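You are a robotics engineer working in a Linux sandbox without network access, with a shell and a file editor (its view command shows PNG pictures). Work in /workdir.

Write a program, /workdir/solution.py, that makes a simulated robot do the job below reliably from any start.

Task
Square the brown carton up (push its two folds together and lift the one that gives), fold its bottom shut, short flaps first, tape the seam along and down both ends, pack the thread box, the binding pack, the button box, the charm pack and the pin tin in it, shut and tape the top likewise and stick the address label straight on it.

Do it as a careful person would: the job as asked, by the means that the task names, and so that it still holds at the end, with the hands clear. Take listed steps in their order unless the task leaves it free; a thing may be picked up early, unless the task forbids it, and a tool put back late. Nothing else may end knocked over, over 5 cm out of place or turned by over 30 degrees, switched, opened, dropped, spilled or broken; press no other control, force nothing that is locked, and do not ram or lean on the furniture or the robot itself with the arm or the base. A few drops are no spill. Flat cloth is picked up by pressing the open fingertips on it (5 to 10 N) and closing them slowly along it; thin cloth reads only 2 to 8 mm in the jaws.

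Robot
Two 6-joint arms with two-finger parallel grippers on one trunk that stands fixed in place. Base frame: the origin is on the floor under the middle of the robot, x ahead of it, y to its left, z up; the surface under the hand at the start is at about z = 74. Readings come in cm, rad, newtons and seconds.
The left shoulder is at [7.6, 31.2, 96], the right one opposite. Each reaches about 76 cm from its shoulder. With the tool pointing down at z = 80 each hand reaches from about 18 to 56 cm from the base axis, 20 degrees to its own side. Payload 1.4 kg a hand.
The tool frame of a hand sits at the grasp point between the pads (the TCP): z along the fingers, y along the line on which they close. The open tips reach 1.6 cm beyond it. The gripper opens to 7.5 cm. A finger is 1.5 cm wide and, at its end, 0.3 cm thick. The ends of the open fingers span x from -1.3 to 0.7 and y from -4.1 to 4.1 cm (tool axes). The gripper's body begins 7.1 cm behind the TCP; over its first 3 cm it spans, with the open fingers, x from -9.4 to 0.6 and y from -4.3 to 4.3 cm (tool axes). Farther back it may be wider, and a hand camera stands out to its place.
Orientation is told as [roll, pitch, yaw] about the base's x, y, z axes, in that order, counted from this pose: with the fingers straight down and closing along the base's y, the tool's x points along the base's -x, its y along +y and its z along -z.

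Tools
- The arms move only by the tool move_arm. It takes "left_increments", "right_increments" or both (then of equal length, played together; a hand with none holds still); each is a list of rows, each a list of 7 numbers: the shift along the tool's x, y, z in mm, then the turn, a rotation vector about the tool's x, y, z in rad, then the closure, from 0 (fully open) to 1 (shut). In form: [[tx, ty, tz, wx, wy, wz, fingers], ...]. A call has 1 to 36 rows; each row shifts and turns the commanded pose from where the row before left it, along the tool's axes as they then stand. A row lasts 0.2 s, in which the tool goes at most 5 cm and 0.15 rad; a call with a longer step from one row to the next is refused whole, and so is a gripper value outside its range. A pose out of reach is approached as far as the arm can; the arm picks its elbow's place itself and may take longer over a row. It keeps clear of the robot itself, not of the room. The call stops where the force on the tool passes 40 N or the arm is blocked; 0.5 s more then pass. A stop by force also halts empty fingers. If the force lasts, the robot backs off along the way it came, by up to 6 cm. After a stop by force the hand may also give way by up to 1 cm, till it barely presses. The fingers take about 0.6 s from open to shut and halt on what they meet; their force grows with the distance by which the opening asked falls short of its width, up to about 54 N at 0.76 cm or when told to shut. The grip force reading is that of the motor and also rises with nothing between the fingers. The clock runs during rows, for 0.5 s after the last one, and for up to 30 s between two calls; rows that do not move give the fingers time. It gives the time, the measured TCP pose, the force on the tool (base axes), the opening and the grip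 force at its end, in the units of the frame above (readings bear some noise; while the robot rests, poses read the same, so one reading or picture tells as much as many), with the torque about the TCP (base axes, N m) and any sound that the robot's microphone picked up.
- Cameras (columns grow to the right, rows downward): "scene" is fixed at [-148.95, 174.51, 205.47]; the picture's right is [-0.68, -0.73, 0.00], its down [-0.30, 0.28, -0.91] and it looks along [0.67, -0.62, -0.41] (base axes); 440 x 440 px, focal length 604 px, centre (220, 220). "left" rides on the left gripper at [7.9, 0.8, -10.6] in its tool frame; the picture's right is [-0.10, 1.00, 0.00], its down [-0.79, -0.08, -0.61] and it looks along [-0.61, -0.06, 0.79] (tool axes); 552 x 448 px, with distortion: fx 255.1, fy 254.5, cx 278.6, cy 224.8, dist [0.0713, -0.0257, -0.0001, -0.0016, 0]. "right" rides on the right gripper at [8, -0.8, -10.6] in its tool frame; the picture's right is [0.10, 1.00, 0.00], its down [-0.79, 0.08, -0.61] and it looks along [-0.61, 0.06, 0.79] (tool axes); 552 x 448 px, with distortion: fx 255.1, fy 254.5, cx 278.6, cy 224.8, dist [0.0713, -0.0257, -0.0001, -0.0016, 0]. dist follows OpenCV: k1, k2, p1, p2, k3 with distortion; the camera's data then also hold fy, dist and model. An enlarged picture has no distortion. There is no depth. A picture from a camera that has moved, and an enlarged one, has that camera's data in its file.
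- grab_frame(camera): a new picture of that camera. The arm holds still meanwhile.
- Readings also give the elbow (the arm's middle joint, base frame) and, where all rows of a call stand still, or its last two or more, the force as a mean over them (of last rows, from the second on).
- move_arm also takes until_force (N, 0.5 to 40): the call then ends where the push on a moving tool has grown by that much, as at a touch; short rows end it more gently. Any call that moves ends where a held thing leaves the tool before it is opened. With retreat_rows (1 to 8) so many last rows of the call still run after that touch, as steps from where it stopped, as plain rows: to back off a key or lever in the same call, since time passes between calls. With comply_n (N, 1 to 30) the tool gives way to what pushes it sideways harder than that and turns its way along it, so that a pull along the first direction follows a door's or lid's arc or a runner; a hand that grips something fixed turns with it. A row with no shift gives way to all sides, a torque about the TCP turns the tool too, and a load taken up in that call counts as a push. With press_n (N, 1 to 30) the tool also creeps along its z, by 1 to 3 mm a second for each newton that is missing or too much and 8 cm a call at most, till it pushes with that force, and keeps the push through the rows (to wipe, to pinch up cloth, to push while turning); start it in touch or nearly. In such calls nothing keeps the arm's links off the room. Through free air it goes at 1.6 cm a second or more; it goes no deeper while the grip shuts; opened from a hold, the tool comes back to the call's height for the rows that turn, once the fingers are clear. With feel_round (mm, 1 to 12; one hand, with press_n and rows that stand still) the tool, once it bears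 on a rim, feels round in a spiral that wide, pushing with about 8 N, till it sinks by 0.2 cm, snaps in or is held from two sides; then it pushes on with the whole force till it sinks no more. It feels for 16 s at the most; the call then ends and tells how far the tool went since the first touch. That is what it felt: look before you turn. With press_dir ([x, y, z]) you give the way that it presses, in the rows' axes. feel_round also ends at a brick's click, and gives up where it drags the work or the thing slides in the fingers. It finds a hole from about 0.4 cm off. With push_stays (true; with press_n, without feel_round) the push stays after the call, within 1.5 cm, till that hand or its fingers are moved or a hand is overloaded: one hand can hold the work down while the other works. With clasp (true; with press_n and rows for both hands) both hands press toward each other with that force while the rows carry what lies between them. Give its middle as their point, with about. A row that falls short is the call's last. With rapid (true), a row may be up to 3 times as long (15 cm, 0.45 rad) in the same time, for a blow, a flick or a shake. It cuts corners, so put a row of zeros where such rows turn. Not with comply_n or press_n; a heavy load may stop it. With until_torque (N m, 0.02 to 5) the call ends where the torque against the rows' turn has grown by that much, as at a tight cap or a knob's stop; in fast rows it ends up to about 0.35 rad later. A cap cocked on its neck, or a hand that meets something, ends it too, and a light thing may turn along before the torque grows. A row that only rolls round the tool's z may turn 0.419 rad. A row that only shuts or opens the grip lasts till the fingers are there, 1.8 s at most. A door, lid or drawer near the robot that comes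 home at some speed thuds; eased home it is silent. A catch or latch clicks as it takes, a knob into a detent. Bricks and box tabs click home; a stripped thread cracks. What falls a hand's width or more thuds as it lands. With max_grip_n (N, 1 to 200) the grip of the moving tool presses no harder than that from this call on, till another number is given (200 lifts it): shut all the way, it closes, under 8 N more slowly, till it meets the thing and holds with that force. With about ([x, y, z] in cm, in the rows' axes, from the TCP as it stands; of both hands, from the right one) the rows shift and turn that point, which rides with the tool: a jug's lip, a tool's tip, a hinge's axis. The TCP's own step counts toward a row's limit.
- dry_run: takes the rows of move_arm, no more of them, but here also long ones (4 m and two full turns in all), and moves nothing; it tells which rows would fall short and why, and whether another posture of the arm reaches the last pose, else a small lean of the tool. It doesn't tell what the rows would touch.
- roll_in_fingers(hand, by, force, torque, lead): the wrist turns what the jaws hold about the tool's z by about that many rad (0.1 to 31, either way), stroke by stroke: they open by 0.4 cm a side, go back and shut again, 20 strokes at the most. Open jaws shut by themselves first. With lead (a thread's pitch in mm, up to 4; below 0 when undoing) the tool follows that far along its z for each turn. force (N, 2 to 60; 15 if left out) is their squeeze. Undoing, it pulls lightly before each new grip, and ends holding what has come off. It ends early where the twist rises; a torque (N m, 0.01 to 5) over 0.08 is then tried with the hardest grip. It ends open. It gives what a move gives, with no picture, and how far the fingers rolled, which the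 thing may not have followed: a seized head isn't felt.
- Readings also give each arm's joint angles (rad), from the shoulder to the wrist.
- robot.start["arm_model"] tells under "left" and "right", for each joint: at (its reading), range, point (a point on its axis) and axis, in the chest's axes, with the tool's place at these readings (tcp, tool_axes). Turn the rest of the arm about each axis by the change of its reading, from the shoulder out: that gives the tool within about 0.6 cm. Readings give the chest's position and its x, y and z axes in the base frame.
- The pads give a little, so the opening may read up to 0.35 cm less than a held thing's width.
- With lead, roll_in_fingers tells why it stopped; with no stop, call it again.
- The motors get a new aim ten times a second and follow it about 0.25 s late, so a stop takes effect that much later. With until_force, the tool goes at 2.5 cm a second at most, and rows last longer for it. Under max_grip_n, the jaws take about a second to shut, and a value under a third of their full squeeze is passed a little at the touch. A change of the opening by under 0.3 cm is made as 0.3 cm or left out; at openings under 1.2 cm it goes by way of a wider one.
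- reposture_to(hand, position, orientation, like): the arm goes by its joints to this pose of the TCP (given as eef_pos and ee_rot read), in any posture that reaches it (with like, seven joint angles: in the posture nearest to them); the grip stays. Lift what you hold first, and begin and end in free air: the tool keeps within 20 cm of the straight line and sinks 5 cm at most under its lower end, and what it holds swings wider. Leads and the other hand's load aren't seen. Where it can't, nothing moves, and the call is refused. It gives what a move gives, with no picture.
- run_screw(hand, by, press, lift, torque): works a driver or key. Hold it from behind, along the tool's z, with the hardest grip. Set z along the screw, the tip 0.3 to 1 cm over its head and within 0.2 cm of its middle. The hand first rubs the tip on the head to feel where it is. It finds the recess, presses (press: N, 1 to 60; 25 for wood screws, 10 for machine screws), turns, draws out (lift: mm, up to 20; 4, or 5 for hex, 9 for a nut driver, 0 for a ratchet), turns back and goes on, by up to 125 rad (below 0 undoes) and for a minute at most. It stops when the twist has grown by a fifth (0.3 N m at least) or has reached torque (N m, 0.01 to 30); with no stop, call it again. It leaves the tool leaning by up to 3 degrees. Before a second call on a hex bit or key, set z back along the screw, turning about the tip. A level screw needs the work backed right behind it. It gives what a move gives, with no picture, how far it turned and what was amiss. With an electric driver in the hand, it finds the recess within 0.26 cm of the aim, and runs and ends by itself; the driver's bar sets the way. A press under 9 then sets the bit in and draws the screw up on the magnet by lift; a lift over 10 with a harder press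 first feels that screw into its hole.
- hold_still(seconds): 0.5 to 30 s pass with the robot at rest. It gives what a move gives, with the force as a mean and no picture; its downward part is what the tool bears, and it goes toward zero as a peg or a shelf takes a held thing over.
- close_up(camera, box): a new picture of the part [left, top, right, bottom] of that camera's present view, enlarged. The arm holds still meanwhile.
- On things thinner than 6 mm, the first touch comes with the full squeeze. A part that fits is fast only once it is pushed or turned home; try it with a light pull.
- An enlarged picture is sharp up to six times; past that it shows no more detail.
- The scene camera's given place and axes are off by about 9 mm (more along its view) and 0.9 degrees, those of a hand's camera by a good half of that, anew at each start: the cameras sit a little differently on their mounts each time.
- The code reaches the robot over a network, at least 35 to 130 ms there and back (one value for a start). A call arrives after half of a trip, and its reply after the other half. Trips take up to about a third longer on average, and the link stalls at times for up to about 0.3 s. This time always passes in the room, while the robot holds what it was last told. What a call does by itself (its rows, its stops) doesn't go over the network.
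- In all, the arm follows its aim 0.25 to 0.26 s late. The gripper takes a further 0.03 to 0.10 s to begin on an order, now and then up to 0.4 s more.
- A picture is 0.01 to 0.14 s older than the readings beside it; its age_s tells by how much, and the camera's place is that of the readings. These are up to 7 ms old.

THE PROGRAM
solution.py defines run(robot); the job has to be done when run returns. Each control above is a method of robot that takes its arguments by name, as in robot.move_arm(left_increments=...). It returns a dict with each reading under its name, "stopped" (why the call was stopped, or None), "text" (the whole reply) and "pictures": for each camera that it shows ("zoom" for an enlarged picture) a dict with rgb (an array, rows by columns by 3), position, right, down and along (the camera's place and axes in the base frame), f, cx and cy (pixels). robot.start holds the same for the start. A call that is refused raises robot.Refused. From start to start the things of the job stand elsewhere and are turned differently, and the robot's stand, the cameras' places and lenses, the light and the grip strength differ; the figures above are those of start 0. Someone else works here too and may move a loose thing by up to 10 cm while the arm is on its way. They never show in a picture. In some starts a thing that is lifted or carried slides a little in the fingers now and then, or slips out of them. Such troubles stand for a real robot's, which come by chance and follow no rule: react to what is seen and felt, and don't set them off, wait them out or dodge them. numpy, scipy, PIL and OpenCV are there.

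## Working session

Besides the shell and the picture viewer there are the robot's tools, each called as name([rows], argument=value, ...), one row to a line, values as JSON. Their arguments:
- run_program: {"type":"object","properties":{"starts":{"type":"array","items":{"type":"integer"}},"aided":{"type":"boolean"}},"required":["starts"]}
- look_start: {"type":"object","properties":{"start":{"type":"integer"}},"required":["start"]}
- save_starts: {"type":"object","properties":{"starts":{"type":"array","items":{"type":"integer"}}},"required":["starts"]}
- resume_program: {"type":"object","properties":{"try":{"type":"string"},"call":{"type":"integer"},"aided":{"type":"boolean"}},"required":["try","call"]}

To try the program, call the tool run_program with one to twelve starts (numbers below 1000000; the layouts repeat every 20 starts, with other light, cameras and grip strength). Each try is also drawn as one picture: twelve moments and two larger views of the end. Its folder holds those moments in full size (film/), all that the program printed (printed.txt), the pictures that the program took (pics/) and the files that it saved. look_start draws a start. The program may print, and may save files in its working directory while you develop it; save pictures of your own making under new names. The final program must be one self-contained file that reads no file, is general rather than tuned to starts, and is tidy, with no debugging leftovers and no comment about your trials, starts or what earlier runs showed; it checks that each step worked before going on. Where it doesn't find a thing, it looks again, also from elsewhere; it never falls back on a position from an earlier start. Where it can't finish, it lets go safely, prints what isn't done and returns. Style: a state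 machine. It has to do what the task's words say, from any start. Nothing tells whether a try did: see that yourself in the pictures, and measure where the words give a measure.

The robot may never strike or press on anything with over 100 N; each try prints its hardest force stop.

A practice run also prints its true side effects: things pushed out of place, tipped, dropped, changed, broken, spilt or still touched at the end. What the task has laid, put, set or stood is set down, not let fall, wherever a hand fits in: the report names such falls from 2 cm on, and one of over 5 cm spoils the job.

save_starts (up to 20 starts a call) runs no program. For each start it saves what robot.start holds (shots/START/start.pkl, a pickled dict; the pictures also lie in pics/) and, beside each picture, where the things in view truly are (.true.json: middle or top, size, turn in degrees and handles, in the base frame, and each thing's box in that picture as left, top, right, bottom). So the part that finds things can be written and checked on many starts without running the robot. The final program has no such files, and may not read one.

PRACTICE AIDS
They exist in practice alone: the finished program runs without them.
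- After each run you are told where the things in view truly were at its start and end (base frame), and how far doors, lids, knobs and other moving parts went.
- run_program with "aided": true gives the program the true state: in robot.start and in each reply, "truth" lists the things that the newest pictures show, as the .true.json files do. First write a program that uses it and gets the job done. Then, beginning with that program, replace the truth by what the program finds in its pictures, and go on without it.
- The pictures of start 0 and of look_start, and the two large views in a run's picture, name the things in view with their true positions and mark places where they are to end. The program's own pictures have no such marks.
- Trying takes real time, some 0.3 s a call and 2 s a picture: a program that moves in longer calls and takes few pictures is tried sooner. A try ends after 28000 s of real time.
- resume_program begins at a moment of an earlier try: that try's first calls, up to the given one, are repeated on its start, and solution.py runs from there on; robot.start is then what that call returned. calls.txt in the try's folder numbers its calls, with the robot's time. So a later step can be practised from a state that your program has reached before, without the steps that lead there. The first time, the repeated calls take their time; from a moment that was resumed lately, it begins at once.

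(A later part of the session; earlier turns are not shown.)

```bash
cd /workdir && cat src/90_job.py
```

```text
# ---------------------------------------------------------------- the job

SURVEY = ((33, 28, 96, 0, 0, 0), (38, 16, 92, -45, 5, 10), (46, 22, 93, -70, 15, -10), (45, 36, 89, -10, 5, -20),
          (36, 42, 88, 50, 15, 10), (30, 32, 90, 60, 25, -20), (34, 46, 92, 10, 0, -10), (42, 48, 90, -20, 10, 0),
          (32, 20, 95, 10, 0, -10))  # of the left hand: place, lean
LOOKS = ((0, 0, 0 * X), (8, 30, 0 * X), (8, -30, -8 * X), (10, 0, 12 * Y), (10, 0, -12 * Y))  # farther, swung, shifted
PARTS = ("square the carton", "shut and tape its bottom", "pack it", "shut and tape its top", "stick the label on")
SQUARING, BOTTOM, PACKING, TOP, LABELLING, FINISHED = range(6)
MOST_VISITS = {"inspect": 40, "recover": 12, "pack": 10}   # of a state, for one part of the job; 6 for the others


class Job:
    """The state machine. Each state is a method that does one step and returns the next state."""

    def __init__(self, robot):
        self.rig = Rig(robot)
        self.part = SQUARING
        self.carton = self.gun_home = self.swing = None
        self.places = {}               # the frame of each thing, as last seen
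        self.goods = list(GOODS)       # those still to be packed
        self.stowed = False            # the hand has let go of the first of them in the carton
        self.patch_before = 0          # how much of its colour showed in the carton without it
        self.strips = []               # for each strip on the present seam, whether it sounded whole
        self.surveyed = []
        self.visits = Counter()

    def run(self):
        state = self.survey
        while state is not None:
            self.visits[self.key(state)] += 1
            note("STATE", *self.key(state), self.visits[self.key(state)])
            if self.visits[self.key(state)] > MOST_VISITS.get(state.__name__, 6):
                return self.give_up()
            try:
                state = state()
            except Trouble as trouble:
                print("Trouble in %s: %s." % (state.__name__, trouble))
                state = self.recover

    def key(self, state):
        """Visits to a state are counted anew for each part of the job and each thing to pack."""
        return self.part, len(self.goods), state.__name__

    def give_up(self):
        """Lets go of what the hands hold, tidies up as far as it can, and tells what is not done."""
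        for step in (self.free_hands, self.return_gun, self.rest):
            try:
                step()
            except Trouble as trouble:
                print("Trouble in %s: %s." % (step.__name__, trouble))
        print("Not done: %s." % "; ".join(PARTS[self.part:] + ("put the gun back",) * self.gun_is_out()))

    # ------------------------------------------------------------ looking

    def look_at(self, arm, point, distance, swing=0.0):
        """A picture from above a point."""
        offset = point - arm.base
        yaw = np.degrees(np.arctan2(offset[1], offset[0])) + swing
        for more, aside, pitch in product((0, 5, 10), (0, 25, -25), (5, 20, 35)):
            tool = tool_at(point, hand_axes(yaw + aside, pitch, 0), (1, 0, distance + more))
            if arm.solve(tool)[1] > 0.12 and self.rig.clearance(arm, tool, JAW) > 1.5:
                self.rig.go({arm: Way(tool, JAW)})
                break
        return self.rig.look(arm)

    def find(self, thing, views, centre=(0, 0), reach=np.inf):
        """Notes where a thing lies, if the views show it."""
        frame = thing.find(views, centre, reach, ground=BOARD_THICKNESS if thing in GOODS else 0.0)
        if frame is not None and thing in GOODS and hidden(frame[:3, 3], frame[None, :3, 3] - 9 * Z,
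                                                           self.rig.things[BOARD.name]).sum() == 0:
            frame = thing.find(views, frame[:3, 3], 2)
        if frame is None and thing is GUN:
            frame = OVERTURNED_GUN.find(views, centre, reach)
            frame = None if frame is None else frame @ pose(axes=about(X, 180))
        if frame is not None:
            self.put(thing, frame)
        return frame is not None

    def put(self, thing, frame):
        if thing is LABEL and frame[0, 0] < 0:
            frame = frame @ pose(axes=about(Z, 180))
        self.places[thing.name] = frame
        self.rig.things[thing.name] = thing.cover(frame)

    def search(self, thing, arm, distance=15):
        """Looks for a thing where it was, then from higher up and from elsewhere."""
        point, views = self.places[thing.name][:3, 3], []
        for more, swing, shift in LOOKS:
            views.append(self.look_at(arm, point + shift, distance + more, swing))
            if self.find(thing, views[-1:], point, 14) or len(views) > 2 and self.find(thing, views):
                return True
        return False

    def seek(self, thing, arm, distance=15):
        if not self.search(thing, arm, distance):
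            raise Trouble("the %s is nowhere to be seen" % thing.name)
        return self.places[thing.name]

    def expect(self, carton):
        self.carton = carton
        self.rig.things["carton"] = carton.blocks()

    def likely_cartons(self):
        """What a step that went wrong in this part of the job may have left."""
        if self.part <= BOTTOM:
            lying = [Carton(FLAT_PLACE, True, FLAT_SHEAR)] + [Carton(LYING_PLACE, True, shear) for shear in (0, 25, 50)]
            return lying + [Carton(SHORTS_PLACE, False, flaps=flaps) for flaps in (OPEN, FOLDED, SHUT)]
        if self.part == PACKING:
            return [Carton(TAPING_PLACE, False, flaps=SHUT), Carton(LYING_PLACE, True, under=SHUT),
                    Carton(PACKING_PLACE, False, under=SHUT)]
        return [Carton(TAPING_PLACE, False, flaps=flaps, under=SHUT) for flaps in (OPEN, FOLDED, SHUT)]

    def overview(self, arm, height):
        """A waypoint from which a hand's camera sees the carton."""
        tools = [pose((33, self.carton.place[1] + aside * arm.side, TABLE + height + rise), hand_axes(-52 * arm.side, 25, 0))
                 for rise, aside in product((0, 3, 6), (15.5, 20, 25))]
        return Way(max(tools, key=lambda tool: min(self.rig.clearance(arm, tool, JAW, alone=True), 0.5)), JAW)

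    def observe(self, height=27):
        """Finds the carton's place and shape, if need be with a second look from higher up; returns the views."""
        rig, views = self.rig, []
        if self.carton.depth > 10 and not self.carton.lying:
            height = 32
        for rise in (0, 4):
            rig.go({arm: self.overview(arm, height + rise) for arm in rig.arms})
            views += [rig.look(arm) for arm in rig.arms]
            sight = Sight(views, BROWN)
            fits = [fit_carton(sight, self.carton, 12, 32)]
            if fits[0][1] < 0.8:
                fits += [fit_carton(sight, guess, 14, 60) for guess in self.likely_cartons()]
            carton, share = max(fits, key=lambda fit: fit[1])
            if share > 0.7:
                self.expect(carton)
                return views
        raise Trouble("the carton does not look as it should")

    # ------------------------------------------------------------ states that look and decide

    def survey(self):
        """Takes pictures of the whole table, calibrates the arms by the mat's grid, and finds all things."""
        rig, views = self.rig, []
        shift = np.array([0, 0, 1.5]) * (self.visits[self.key(self.survey)] - 1)
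        for x, y, z, yaw, pitch, roll in SURVEY:
            rig.move({arm: pose((x, y if arm.side > 0 else -8 - y, z) + shift, hand_axes(yaw * arm.side, pitch, roll * arm.side))
                      for arm in rig.arms}, speed=22, spin=40)
            views += [rig.look(arm) for arm in rig.arms]
        self.surveyed += views
        settled = rig.calibration.settle(self.surveyed)
        for arm in rig.arms:
            arm.goal = arm.now()
        if not settled:
            raise Trouble("the mat's grid does not show clearly")
        carton, share = fit_carton(Sight(views, BROWN), Carton(FLAT_PLACE, True, FLAT_SHEAR), 14, 48)
        if share < 0.7 or not all(self.find(thing, views) for thing in (GUN, LABEL, BOARD)):
            raise Trouble("not all things show")
        if not all(self.find(good, views, self.places[BOARD.name][:3, 3], 19) or self.find(good, views) for good in GOODS):
            raise Trouble("not all goods show")
        self.expect(carton)
        return self.park_gun

    def inspect(self):
        """Looks at the carton and picks the step that it needs next."""
        self.observe()
        carton = self.carton
        if self.part == FINISHED:
            return self.return_gun
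        if carton.lying:
            if self.part == SQUARING and carton.shear > 60 and not carton.near(FLAT_PLACE, 1.5, 4):
                return self.align
            if carton.shear > 12 and self.part <= BOTTOM:
                return self.square
            self.part = max(self.part, BOTTOM)
            return self.stand if carton.near(LYING_PLACE, 3, 8) else self.slide
        if self.part == PACKING:
            if carton.depth > 10:
                return self.turn_over
            if not carton.near(PACKING_PLACE, 1.3, 5):
                return self.move_carton
            return self.pack if self.goods[0].name in self.rig.things else self.look_in
        if self.part == LABELLING:
            return self.stick_label if carton.near(LABEL_PLACE, 2.5, 8) else self.align
        if not carton.near(self.station(), *((1.1, 2.8) if max(carton.flaps[2:]) < 15 else (1.7, 3.8))):
            return self.move_carton
        if self.shorts_open():
            return self.fold_short
        return self.fold_long if min(carton.flaps[2:]) < 38 else self.tape

    def shorts_open(self):
        """Whether the short flaps would jam the long ones; after some tries the long ones are folded all the same."""
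        least = 79 if self.visits[self.key(self.fold_short)] < 3 else 60
        return min(self.carton.flaps[:2]) < least and max(self.carton.flaps[2:]) < 15

    def station(self):
        """Where the standing carton has to be for its next step."""
        if self.part == PACKING:
            return PACKING_PLACE
        return SHORTS_PLACE if self.part == BOTTOM and self.shorts_open() else TAPING_PLACE

    def check_tape(self):
        """A strip has to look whole and, unless it lies on another, to have sounded so; else one more is laid."""
        if tape_shows(self.observe(), self.carton) and (self.strips[0] or len(self.strips) > 1):
            self.part, self.strips = self.part + 1, []
        else:
            print("The strip of tape is not whole.")
        return self.inspect

    def look_in(self):
        """A thing that lies in the next one's way is pushed on; one that does not show is sought and packed again."""
        rig, good = self.rig, self.goods[0]
        rig.go({rig.left: Way(self.carton.frame @ INSIDE_LOOK, JAW)})
        view = rig.look(rig.left)
        patch = patch_inside(view, good, self.carton)
        note("   patch", good.name, len(patch) / 16, self.patch_before / 16, len(patch) and np.percentile(patch[:, 0], 3))
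        if len(patch) < self.patch_before + 45:
            if self.search(good, rig.left) and not self.carton.holds(self.places[good.name][:3, 3]):
                self.stowed = False
                return self.pack
            if not self.stowed:
                raise Trouble("the %s is nowhere to be seen" % good.name)
        elif np.percentile(patch[:, 0], 3) < good.rear and self.visits[self.key(self.shove)] < 3:
            return self.shove
        rig.things.pop(good.name, None)
        self.goods, self.stowed = self.goods[1:], False
        if self.goods:
            self.patch_before = len(patch_inside(view, self.goods[0], self.carton))
            return self.pack
        self.part = TOP
        return self.inspect

    def check_label(self):
        views = self.observe()
        wanted = self.carton.frame @ LABEL_ON_CARTON
        for distance in (None, 14, 20):
            if distance:
                views = [self.look_at(self.rig.right, wanted[:3, 3], distance)]
            frame = LABEL.find(views, wanted[:3, 3], 6, ground=wanted[2, 3] - LABEL.level)
            if frame is not None:
                askew = wrap(heading(frame) - heading(wanted), 180)
                if abs(askew) > 5:
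                    print("Not done well: the label lies %.0f degrees askew." % abs(askew))
                self.part = FINISHED
                return self.return_gun
        raise Trouble("the label is not on the carton")

    # ------------------------------------------------------------ states that handle the carton

    def align(self):
        self.expect(drag(self.rig, self.carton, FLAT_PLACE if self.carton.lying else LABEL_PLACE))
        return self.inspect

    def square(self):
        self.expect(square_up(self.rig, self.carton))
        return self.inspect

    def slide(self):
        self.expect(slide(self.rig, self.carton, LYING_PLACE))
        return self.inspect

    def stand(self):
        self.expect(stand_up(self.rig, self.carton, self.station()))
        return self.inspect

    def move_carton(self):
        self.expect((shift if max(self.carton.flaps[2:]) < 15 else drag)(self.rig, self.carton, self.station()))
        return self.inspect

    def fold_short(self):
        self.expect(fold_short_flaps(self.rig, self.carton))
        return self.inspect

    def fold_long(self):
        for arm, flap in zip(self.rig.arms, (3, 2)):
            if self.carton.flaps[flap] < 38:
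                self.expect(fold_long_flap(self.rig, self.carton, arm))
        return self.inspect

    def turn_over(self):
        self.expect(lay_over(self.rig, self.carton))
        return self.inspect

    # ------------------------------------------------------------ states that handle the other things

    def lay(self, arm, frame):
        thing = arm.holding
        self.rig.set_down(arm, frame)
        self.put(thing, frame)

    def gun_is_out(self):
        return self.gun_home is not None and np.any(np.greater(gap(self.places[GUN.name], self.gun_home), (2, 0.15))).item()

    def carry_gun(self, frame, place):
        rig = self.rig
        if frame[2, 2] < 0:
            place = self.places[GUN.name] = hang_gun(rig, frame)
        else:
            grip_gun(rig, frame, max((FOREHAND, BACKHAND), key=lambda grip: min(
                gun_room(rig, frame, grip), gun_room(rig, place, grip), 0.2)))
            rig.lift(rig.right)
        self.lay(rig.right, place)

    def park_gun(self):
        """Lays the gun where the grip for taping reaches it."""
        frame = self.seek(GUN, self.rig.right)
        if self.gun_home is None:
            self.gun_home = frame
        self.carry_gun(frame, GUN_PARK)
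        return self.inspect

    def tape(self):
        rig, shut = self.rig, self.carton.but(flaps=SHUT)
        frame = self.seek(GUN, rig.right)
        if gun_room(rig, frame, BACKHAND) < 0:
            return self.park_gun
        grip_gun(rig, frame, BACKHAND)
        taping = Taping(rig, self.carton)
        rig.lift(rig.right)
        taping.shut_flaps()
        rig.things["carton"] = shut.blocks()
        taping.far_half()
        taping.near_half()
        taping.cut()
        note("whole", taping.whole)
        self.strips.append(taping.whole)
        self.expect(shut)
        rig.go({rig.left: rest_pose(rig.left)})
        self.lay(rig.right, GUN_PARK)
        return self.check_tape

    def pack(self):
        """Looks at the next thing from right above it, till it lies still there, and puts it in the carton."""
        rig, hand, good = self.rig, self.rig.left, self.goods[0]
        rig.go({rig.right: rest_pose(rig.right)})
        view = self.look_at(hand, np.mean([self.places[other.name][:3, 3] for other in self.goods], 0), 24)
        for other in self.goods:
            self.find(other, [view], self.places[other.name][:3, 3], 12)
        for _ in range(4):
            known = self.places[good.name]
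            rig.go({hand: Way(shifted(best_grasp(rig, good, known).tool, 7 * Z), JAW)})
            if not self.find(good, [rig.look(hand)], known[:3, 3], 12):
                self.seek(good, hand)
            elif gap(known, self.places[good.name])[0] < 0.6:
                break
        grasp = best_grasp(rig, good, self.places[good.name])
        self.places[good.name] = grasp.tool @ inverse(good.grip)
        take_good(rig, good, grasp)
        put_good(rig, good, self.carton)
        self.stowed = True
        return self.inspect

    def shove(self):
        shove_good(self.rig, self.goods[0], self.carton)
        return self.inspect

    def stick_label(self):
        rig, frame = self.rig, self.carton.frame @ LABEL_ON_CARTON
        rig.go({rig.left: rest_pose(rig.left)})
        if rig.right.holding is None:
            self.swing = take_label(rig, self.seek(LABEL, rig.right, 13))
        lay_label(rig, frame, self.swing)
        press_label(rig, frame)
        return self.check_label

    def return_gun(self):
        """Puts the gun back where it was kept, unless a look shows it there."""
        if self.gun_home is not None:
            frame = self.seek(GUN, self.rig.right)
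            if self.gun_is_out():
                self.carry_gun(frame, self.gun_home if gun_room(self.rig, frame, FOREHAND) > 0 else GUN_PARK)
                return self.return_gun
        return self.rest

    def rest(self):
        self.rig.go({arm: Way(rest_pose(arm), JAW) for arm in self.rig.arms})

    # ------------------------------------------------------------ after trouble

    def free_hands(self, kept=None):
        """Draws both hands back, and puts back what they carry unless it is to be kept.

        The right hand goes first, so that a begun strip of tape tears while the left one still holds the carton.
        """
        for arm in self.rig.arms[::-1]:
            inside = self.part == PACKING and self.carton.holds(apply(arm.now(), FINGERTIP))
            if arm.has_lost():
                self.places[arm.holding.name], self.stowed = flat_pose(*arm.now()[:2, 3], arm.holding.level, 0), inside
            if arm.has_lost() or arm.holding is None:
                arm.hold(None)
            if inside:
                draw_out(self.rig, self.carton, self.goods[0])
            self.rig.back_off(arm)
            if arm.holding not in (None, kept):
                self.lay(arm, self.places[arm.holding.name])

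    def recover(self):
        self.free_hands(kept=LABEL)
        if self.carton is None:
            return self.survey
        self.observe(32)
        return self.check_tape if self.visits[self.key(self.check_tape)] < len(self.strips) else self.inspect


def run(robot):
    Job(robot).run()
```

```bash
cd /workdir && tools/b.sh exp/truth.py && cat exp/truth.py && cat src/40_rig.py
```

```text
WARN [('square', 2207), ('square_up', 1333)] {'left pin tin': 0.1}
WARN [('square', 2207), ('square_up', 1336)] {'left pin tin': 0.1}
WARN [('square', 2207), ('square_up', 1337)] {'left pin tin': 0.1}
WARN [('take_good', 1808), ('insist', 743)] {'left order board': 0.3}
WARN [('take_good', 1808), ('insist', 743)] {'left order board': 0.4}
WARN [('take_good', 1808), ('insist', 743)] {'left order board': 0.3}
WARN [('take_good', 1808), ('insist', 743)] {'left order board': 0.4}
WARN [('take_good', 1808), ('insist', 743)] {'left order board': 0.3}
WARN [('press_label', 2540), ('press_label', 1951)] {'left eased6': 0.6}
WARN [('press_label', 1953), ('lift_off', 1263)] {'left eased6': 0.6}
dry ok, t=1150
TRUE = {'tape gun': 'red tape gun'}
DEV['off'] = np.zeros(3)
_fit_carton = fit_carton
def fit_carton(sight, guess, reach, turn_by):
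    if DRY: return (guess.but(place=DEV.get('place', guess.place)) if len(sight) > 2 else guess), 1.0
    c, q = _fit_carton(sight, guess, reach, turn_by); t, res = true_carton(seen(sight.views), guess)
    keep('carton', sight.views, guess=guess.__dict__, true=t and t.__dict__, res=res, found=c.__dict__)
    if t and len(sight.views) > 6: DEV['off'] = np.r_[(c.place - t.place)[:2], 0]; note('frame off', DEV['off'])
    note('carton', tell(c), 'q', q, *(('| err', c.place - t.place - DEV['off'], 'sh %.0f' % (c.shear - t.shear), (c.flaps - t.flaps).round(), 'res', res) if t else ()))
    return c, q
if DRY: Sight = lambda views, *a: views
_find = Thing.find
def find(self, views, centre=(0, 0), reach=np.inf, screens=(), ground=0.0):
    name = TRUE.get(self.name, self.name)
    if DRY and self is GUN and os.environ.get('FLIP') and DEV.setdefault('flips', []).append(1) is None and len(DEV['flips']) == 1: return None
    if DRY and self is OVERTURNED_GUN: return flat_pose(*eval(os.environ['FLIP'])[:2], GUN_LEVEL, eval(os.environ['FLIP'])[2])
    if DRY: return DEV['job'].carton.frame @ LABEL_ON_CARTON if self is LABEL and ground else true_flat(DEV['truth'][name], None, 1, 90 * (self is LABEL)) if len(views) > 2 else DEV['job'].places[self.name]
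    global note; keepnote = note; said = []; note = lambda *a: said.extend(a)
    try: f = _find(self, views, centre, reach, screens, ground)
    finally: note = keepnote
    t = seen(views).get(name); e = None if f is None or not t else np.r_[f[:3, 3] - t['centre'] - DEV['off'], wrap(heading(f) - t['yaw'] - 90 * (self is LABEL), 360 / self.turns) * (self.turns < 9)]
    odd = f is None or e is None or np.abs(e / (.35, .35, .2, 2.5)).max() > 1
    if len(views) < 6 and (odd or self in (GUN, LABEL)): keep('find', views, name=self.name, centre=centre, reach=reach, ground=ground)
    if odd or self in (GUN, LABEL): note(*said, 'NONE' if f is None else '', 'err', e, *(('true', t['centre'], t['yaw'], 'tilt', t['tilt']) if odd and t else ()))
    return f
Thing.find = find
_init = Job.__init__
def init(self, robot): _init(self, robot); DEV['job'] = self
Job.__init__ = init
def spy_on(tag, arm, name, own):
    """look and log where a held thing is in the hand"""
    if DRY: return
    v = DEV['rig'].look(arm); t = v.truth.get(name); keep(tag, [v], name=name, own=own)
    if t: F = arm.now() @ own; note('   held', tag, name, 'off', F[:3, :3].T @ (np.array(t['centre']) + DEV['off'] - F[:3, 3]), 'tilt', t['tilt'], 'yaw', wrap(t['yaw'] - heading(F), 90), arm.opening)
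_patch_inside = patch_inside
def patch_inside(v, good, carton):
    job = DEV['job']
    if DRY: return np.zeros((0, 2)) if good is not job.goods[0] or not job.stowed else np.full((100, 2), -2.0 if job.visits[job.key(job.shove)] else -5.0)
    if good is job.goods[0] and not hasattr(v, 'told_of'):
        v.told_of = 1; keep('inside', [v], carton=carton.__dict__, name=good.name); c, res = true_carton(v.truth, carton); K = (c if res < 1 else carton).frame
        note('   inside', *[g.name.split()[0] + fmt(np.r_[apply(inverse(K), t['centre']), wrap(t['yaw'] - heading(K), 180), t['tilt']].round(1)) for g in GOODS for t in [v.truth.get(g.name)] if t and t['centre'][1] < 4], 'moved', K[:3, 3] + DEV['off'] - carton.frame[:3, 3])
    return _patch_inside(v, good, carton)
_lay_label = lay_label
def lay_label(rig, frame, swing):
    if not DRY: keep('peeled', [rig.look(rig.right)], swing=swing)
    _lay_label(rig, frame, swing)
if DRY: tape_shows = lambda views, carton: True
_in_hand = Thing.in_hand
def in_hand(self, view, grip, *guess):
    if DRY:
        DEV['looks'] = DEV.get('looks', 0) + 1
        return np.array(eval(os.environ.get('SLID', '0,0,0,0,0')), float) * (self.name in os.environ.get('WHO', '') and (self is not GUN or len(guess)) and DEV.setdefault('n' + self.name, DEV['looks']) == DEV['looks'])
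    global note; keepnote = note; said = []; note = lambda *a: said.extend(a)
    try: x = _in_hand(self, view, grip, *guess)
    finally: note = keepnote
    if self is not GUN or len(said) > 4:
        t = view.truth.get(self.name); F = view.hand() @ inverse(slid(grip, x)); keep('held', [view], name=self.name)
        note(*said, *(('| err', F[:3, 3] - t['centre'] - DEV['off'], np.degrees(np.arccos(F[2, 2])) - t['tilt']) if t else ()))
    return x
Thing.in_hand = in_hand
_press_label = press_label
def press_label(rig, frame):
    _press_label(rig, frame)
    if DRY: return
    shot('label', frame[:3, 3], 16); t = DEV['truth']['address label']; note('   label', apply(inverse(frame), t['centre'] + DEV['off']), wrap(t['yaw'] + 90 - heading(frame)), t['foot_top_z'])

# ---------------------------------------------------------------- moving

class Way:
    """A waypoint: tool pose, opening of the jaws (None: as it is), and the push of the tool's working point."""

    def __init__(self, tool, opening=None, push=(0, 0, 0), point=FINGERTIP):
        self.tool, self.opening, self.push, self.point = tool, opening, np.asarray(push, float), point


def heard(reply):
    """The sounds that the microphone picked up during a call."""
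    return set(re.findall(r"\w+", " ".join(re.findall(r"heard:(.*)", reply["text"]))))


def rest_pose(arm):
    return pose((30, 48 * arm.side, 98), hand_axes(0, 10, 0))


class Rig:
    """Both arms and the cameras, in true coordinates."""

    def __init__(self, robot):
        self.robot = robot
        self.left, self.right = self.arms = Arm("left", robot.start), Arm("right", robot.start)
        self.calibration = Calibration(self.arms)
        self.things = {}               # the blocks that cover each thing on the table
        self.random = np.random.default_rng(0)

    def call(self, control, **arguments):
        try:
            reply = getattr(self.robot, control)(**arguments)
        except self.robot.Refused as refusal:
            raise Trouble("the robot refused: %s" % refusal) from None
        for arm in self.arms:
            arm.take(reply)
        return reply

    def rows(self, arm, ways, counts):
        """The rows that lead an arm through its waypoints, and the state after each."""
        rows, states = [], []
        command, goal, push, closure = arm.command, arm.goal, arm.push, arm.closure
        for way, count in zip(ways, counts):
            target = closure if way.opening is None else float(np.clip(1 - way.opening / JAW, 0, 1))
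            for share in np.arange(1, count + 1) / count:
                tool, pushing = between(goal, way.tool, share, way.point), mix(push, way.push, share)
                aimed = arm.aim(tool, pushing, way.point)
                distance, angle = gap(command, aimed)
                if distance > 4.9 or angle > 0.148:
                    aimed = between(command, aimed, min(4.9 / (distance + 1e-9), 0.148 / (angle + 1e-9)))
                step = inverse(command) @ aimed
                fingers = closure + share * (target - closure)
                rows.append([float(v) for v in (*step[:3, 3] * 10, *turn_vector(step[:3, :3]), fingers)])
                command = aimed
                states.append((command, tool, pushing, fingers))
            goal, push, closure = way.tool, way.push, target
        return rows, states

    def move(self, paths, speed=15.0, spin=35.0, rest=0, **options):
        """Leads the arms through their waypoints together, at so many cm and degrees a second."""
        paths = {arm: [w if isinstance(w, Way) else Way(w) for w in (p if isinstance(p, list) else [p])]
                 for arm, p in paths.items()}
        length = max(len(ways) for ways in paths.values())
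        counts = np.ones(length, int)
        for arm, ways in paths.items():
            ways += [ways[-1]] * (length - len(ways) + rest)
            goal, aimed = arm.goal, arm.command
            for index, way in enumerate(ways[:length]):
                following = arm.aim(way.tool, way.push, way.point)
                distance, angle = np.maximum(gap(goal, way.tool), gap(aimed, following))
                needed = max(distance / speed, np.degrees(angle) / spin) / 0.2
                counts[index] = max(counts[index], int(np.ceil(needed - 0.05)))
                goal, aimed = way.tool, following
        counts = [*counts, *[1] * rest]
        plans = {arm: self.rows(arm, ways, counts) for arm, ways in paths.items()}
        total = sum(counts)
        for first in range(0, total, 36):
            last = min(first + 36, total)
            rows = {arm.name + "_increments": plan[0][first:last] for arm, plan in plans.items()}
            reply = self.call("move_arm", **rows, **options)
            for arm, plan in plans.items():
                arm.command, arm.goal, arm.push, arm.closure = plan[1][last - 1]
                arm.point = paths[arm][-1].point
            short = max(map(float, re.findall(r"short by ([\d.]+) cm", reply["text"])), default=None)
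            for arm in plans if reply["stopped"] or short is not None else []:
                arm.sure = False
            if reply["stopped"] or (short or 0) > 1:
                for arm in plans:
                    arm.command, arm.goal, arm.push = arm.read, arm.now(), np.zeros(3)
                raise Trouble("an arm was stopped: " + (reply["stopped"] or "out of reach"))
        return reply

    def insist(self, steps, most=6.0, within=0.4, tries=2, level=False, **options):
        """Leads the arms through steps and pushes harder, by so many newtons at most, where they fall behind."""
        extra = {arm: np.zeros(3) for arm in self.arms}
        counted = np.array([1, 1, 0 if level else 1])
        for step in steps:
            for _ in range(tries):
                self.move({arm: Way(way.tool, way.opening, way.push + extra[arm], way.point)
                           for arm, way in step.items()}, **options)
                for arm in step:
                    more = extra[arm] + 0.8 * arm.effort(arm.miss() * counted) * counted
                    extra[arm] = more / max(1, np.linalg.norm(more) / most)
                if max(np.linalg.norm(arm.miss() * counted) for arm in step) < within:
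                    break

    def other(self, arm):
        return self.right if arm is self.left else self.left

    def clearance(self, arm, tool, opening, skip=(), alone=False):
        """How far an arm at a pose stays from the room and, unless it is taken to be alone, from the other arm."""
        spheres = body(arm, tool, opening)
        if spheres is None:
            return -10.0
        blocks = FURNITURE + [b for name, blocks in self.things.items() if name not in skip for b in blocks]
        least = distance_to_blocks(spheres, blocks)
        other = self.other(arm)
        others = None if alone else body(other, other.eased(other.goal, other.point), JAW * (1 - other.closure))
        return least if others is None else min(least, distance_between(spheres, others) - 1.0)

    def route(self, arm, goal, opening, margin=2.0):
        """Tool poses that lead an arm round everything to a goal, or None."""
        if self.clearance(arm, goal, opening) < -1.0:
            return None
        ends = [arm.goal, goal]
        start, end = (arm.within(arm.solve(tool)[0], 0.03) for tool in ends)
        rooms = [self.clearance(arm, tool, opening) for tool in ends]

        def leg(a, b, wanted=margin):
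            """The joint angles on the straight way from a to b, if it is free."""
            count = 1 + int(max(np.abs(b - a) * (20, 20, 18, 11, 9, 7)))
            for index in self.random.permutation(count):
                tool = arm.chain(mix(a, b, (index + 1) / count))[0]
                near = [max(room, -1.0) - 0.4 + 0.15 * gap(tool, at)[0] for room, at in zip(rooms, ends)]
                if self.clearance(arm, tool, opening) < min(wanted, *near):
                    return None
            return [mix(a, b, (index + 1) / count) for index in range(count)]

        def lifted(tool, spread):
            offset = self.random.normal(size=3) * spread + Z * self.random.uniform(0, 3 * spread)
            angles, room = arm.solve(shifted(tool, offset - tool[:3, 2] * self.random.uniform(0, 2 * spread)))
            return arm.within(angles, 0.1)

        def poses(path):
            return [arm.chain(angles)[0] for angles in path] + [goal]

        def tightened(path):
            """What is carried goes no higher and farther than it has to."""
            for _ in range(60 if arm.holding else 0):
                first, last = np.sort(self.random.choice(len(path), 2, replace=False))
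                path[first + 1:last + 1] = leg(path[first], path[last], margin + 1) or path[first + 1:last + 1]
            return path

        direct = leg(start, end)
        if direct is not None:
            return poses(direct[:-1])
        trees = [[(start, [])], [(end, [])]]
        for attempt in range(240):
            tree, facing = trees[attempt % 2], trees[1 - attempt % 2]
            origin, way = tree[self.random.integers(len(tree)) if attempt % 4 > 1 else 0]
            via = lifted(arm.chain(origin)[0], 2.0 + attempt / 40)
            if attempt > 20 and attempt % 3 == 0:
                via = via + self.random.uniform(0, 0.6) * (arm.home_angles * (0, 1, 1, 1, 1, 0) - via)
            out = leg(origin, via)
            if out is None:
                continue
            tree.append((via, way + out))
            for meeting, rest in sorted(facing, key=lambda node: np.abs(node[0] - via).max())[:3]:
                across = leg(via, meeting)
                if across is not None:
                    path = way + out + across[:-1] + rest[::-1]
                    return poses(tightened([start, *(path[::-1] if attempt % 2 else path), end])[1:-1])
        return None

    def travel(self, arm, way, speed):
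        """Takes one arm through free air to a waypoint, if there is a way."""
        opening = JAW * (1 - arm.closure)
        arm.goal = arm.eased(arm.goal, arm.point)
        if way.opening is not None and way.opening < opening - 0.3:
            self.move({arm: Way(arm.goal, way.opening)}, rest=1)
            opening = way.opening
        tools = self.route(arm, arm.eased(way.tool, way.point), arm.opening if len(arm.cargo) else opening)
        if tools is not None:
            self.move({arm: [Way(tool) for tool in tools[:-1]] + [Way(way.tool, None, way.push, way.point)]},
                      speed=speed, spin=42)
            if way.opening is not None and way.opening > opening + 0.3:
                self.move({arm: way}, rest=1)
            if not arm.sure:
                self.renew_command(arm)
        return tools is not None

    def renew_command(self, arm):
        """After a stop it is not known exactly where an arm is told to be, so it is told anew."""
        orientation = Rotation.from_matrix(arm.command[:3, :3] @ DOWN).as_euler("xyz")
        self.call("reposture_to", hand=arm.name, position=arm.command[:3, 3].tolist(), orientation=orientation.tolist(),
                  like=np.insert(arm.angles, 2, 0).tolist())
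        arm.sure = True

    def back_off(self, arm):
        """Ends a hand's push, and its pinch unless it carries a thing, and draws it back and up as far as it can."""
        arm.goal, pinching = arm.now(), arm.holding is None and arm.opening > 0.15
        self.move({arm: Way(arm.goal, max(arm.opening + 1, 3) if pinching else None)}, rest=2)
        for back, up in ((5, 3), (2, 4), (4, 0), (0, 2)):
            tool = shifted(arm.goal @ pose((0, 0, -back)), up * Z)
            if self.clearance(arm, tool, arm.opening) > min(self.clearance(arm, arm.goal, arm.opening), 1):
                self.move({arm: tool}, speed=6)
                break

    def go(self, goals, speed=25.0):
        """Takes the arms to their waypoints one after the other; one that is in the way steps aside."""
        waiting = {arm: way if isinstance(way, Way) else Way(way) for arm, way in goals.items()}
        aside = list(waiting)[1:]
        while waiting:
            done = next((arm for arm, way in waiting.items() if self.travel(arm, way, speed)), None)
            if done is not None:
                del waiting[done]
            elif not aside or not self.travel(aside[0], Way(rest_pose(aside.pop())), speed):
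                raise Trouble("no free way for the %s hand" % next(iter(waiting)).name)

    def grip(self, openings, **options):
        """Sets the jaws and gives them time."""
        ways = {arm: Way(arm.goal, opening, arm.push, arm.point) for arm, opening in openings.items()}
        return self.move(ways, rest=3, **options)

    def seize(self, arm, thing, force):
        """Shuts the jaws on a thing."""
        self.grip({arm: 0}, max_grip_n=force)
        note(thing.name, arm.opening)
        if abs(arm.opening - thing.width) > 0.5:
            raise Trouble("the hand missed the " + thing.name)
        del self.things[thing.name]

    def lift(self, arm):
        """Lifts what a hand has gripped, and makes sure that it has come along."""
        self.move({arm: shifted(arm.goal, 5.5 * Z)}, speed=7)
        if arm.has_lost():
            raise Trouble("the %s has slipped out" % arm.holding.name)

    def set_down(self, arm, frame):
        """Lays what a hand holds at a place, lets go and draws back; what has drooped turns level on its far end."""
        tool = frame @ arm.gripped
        end = max(apply(arm.grip, arm.cargo[:, :3]), key=lambda at: np.linalg.norm(at - arm.grip[:3, 3]) - 0.2 * at[2])
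        offsets = [apply(frame, end) - apply(tool @ inverse(between(arm.grip, arm.gripped, share, PAD)), end)
                   for share in (0, 0.3, 0.65)]
        arc = [shifted(tool, offset) for offset in offsets if offset[2] > 1] + [shifted(tool, 0.1 * Z)]
        above = shifted(arc[0], 4 * Z), shifted(arc[0], 9 * Z)
        self.go({arm: max(above, key=lambda at: min(self.clearance(arm, at, arm.opening, alone=True), 0))}, speed=18)
        self.move({arm: arc}, speed=4)
        arm.hold(None)
        self.move({arm: tool})
        self.grip({arm: min(arm.opening + 2.3, JAW)})
        self.move({arm: tool @ pose((0, 0, -6))})

    def wait(self, seconds):
        self.call("hold_still", seconds=seconds)

    def look(self, arm):
        view = View(self.robot.grab_frame(camera=arm.name)["pictures"][arm.name])
        self.calibration.place(arm, view)
        return view
```

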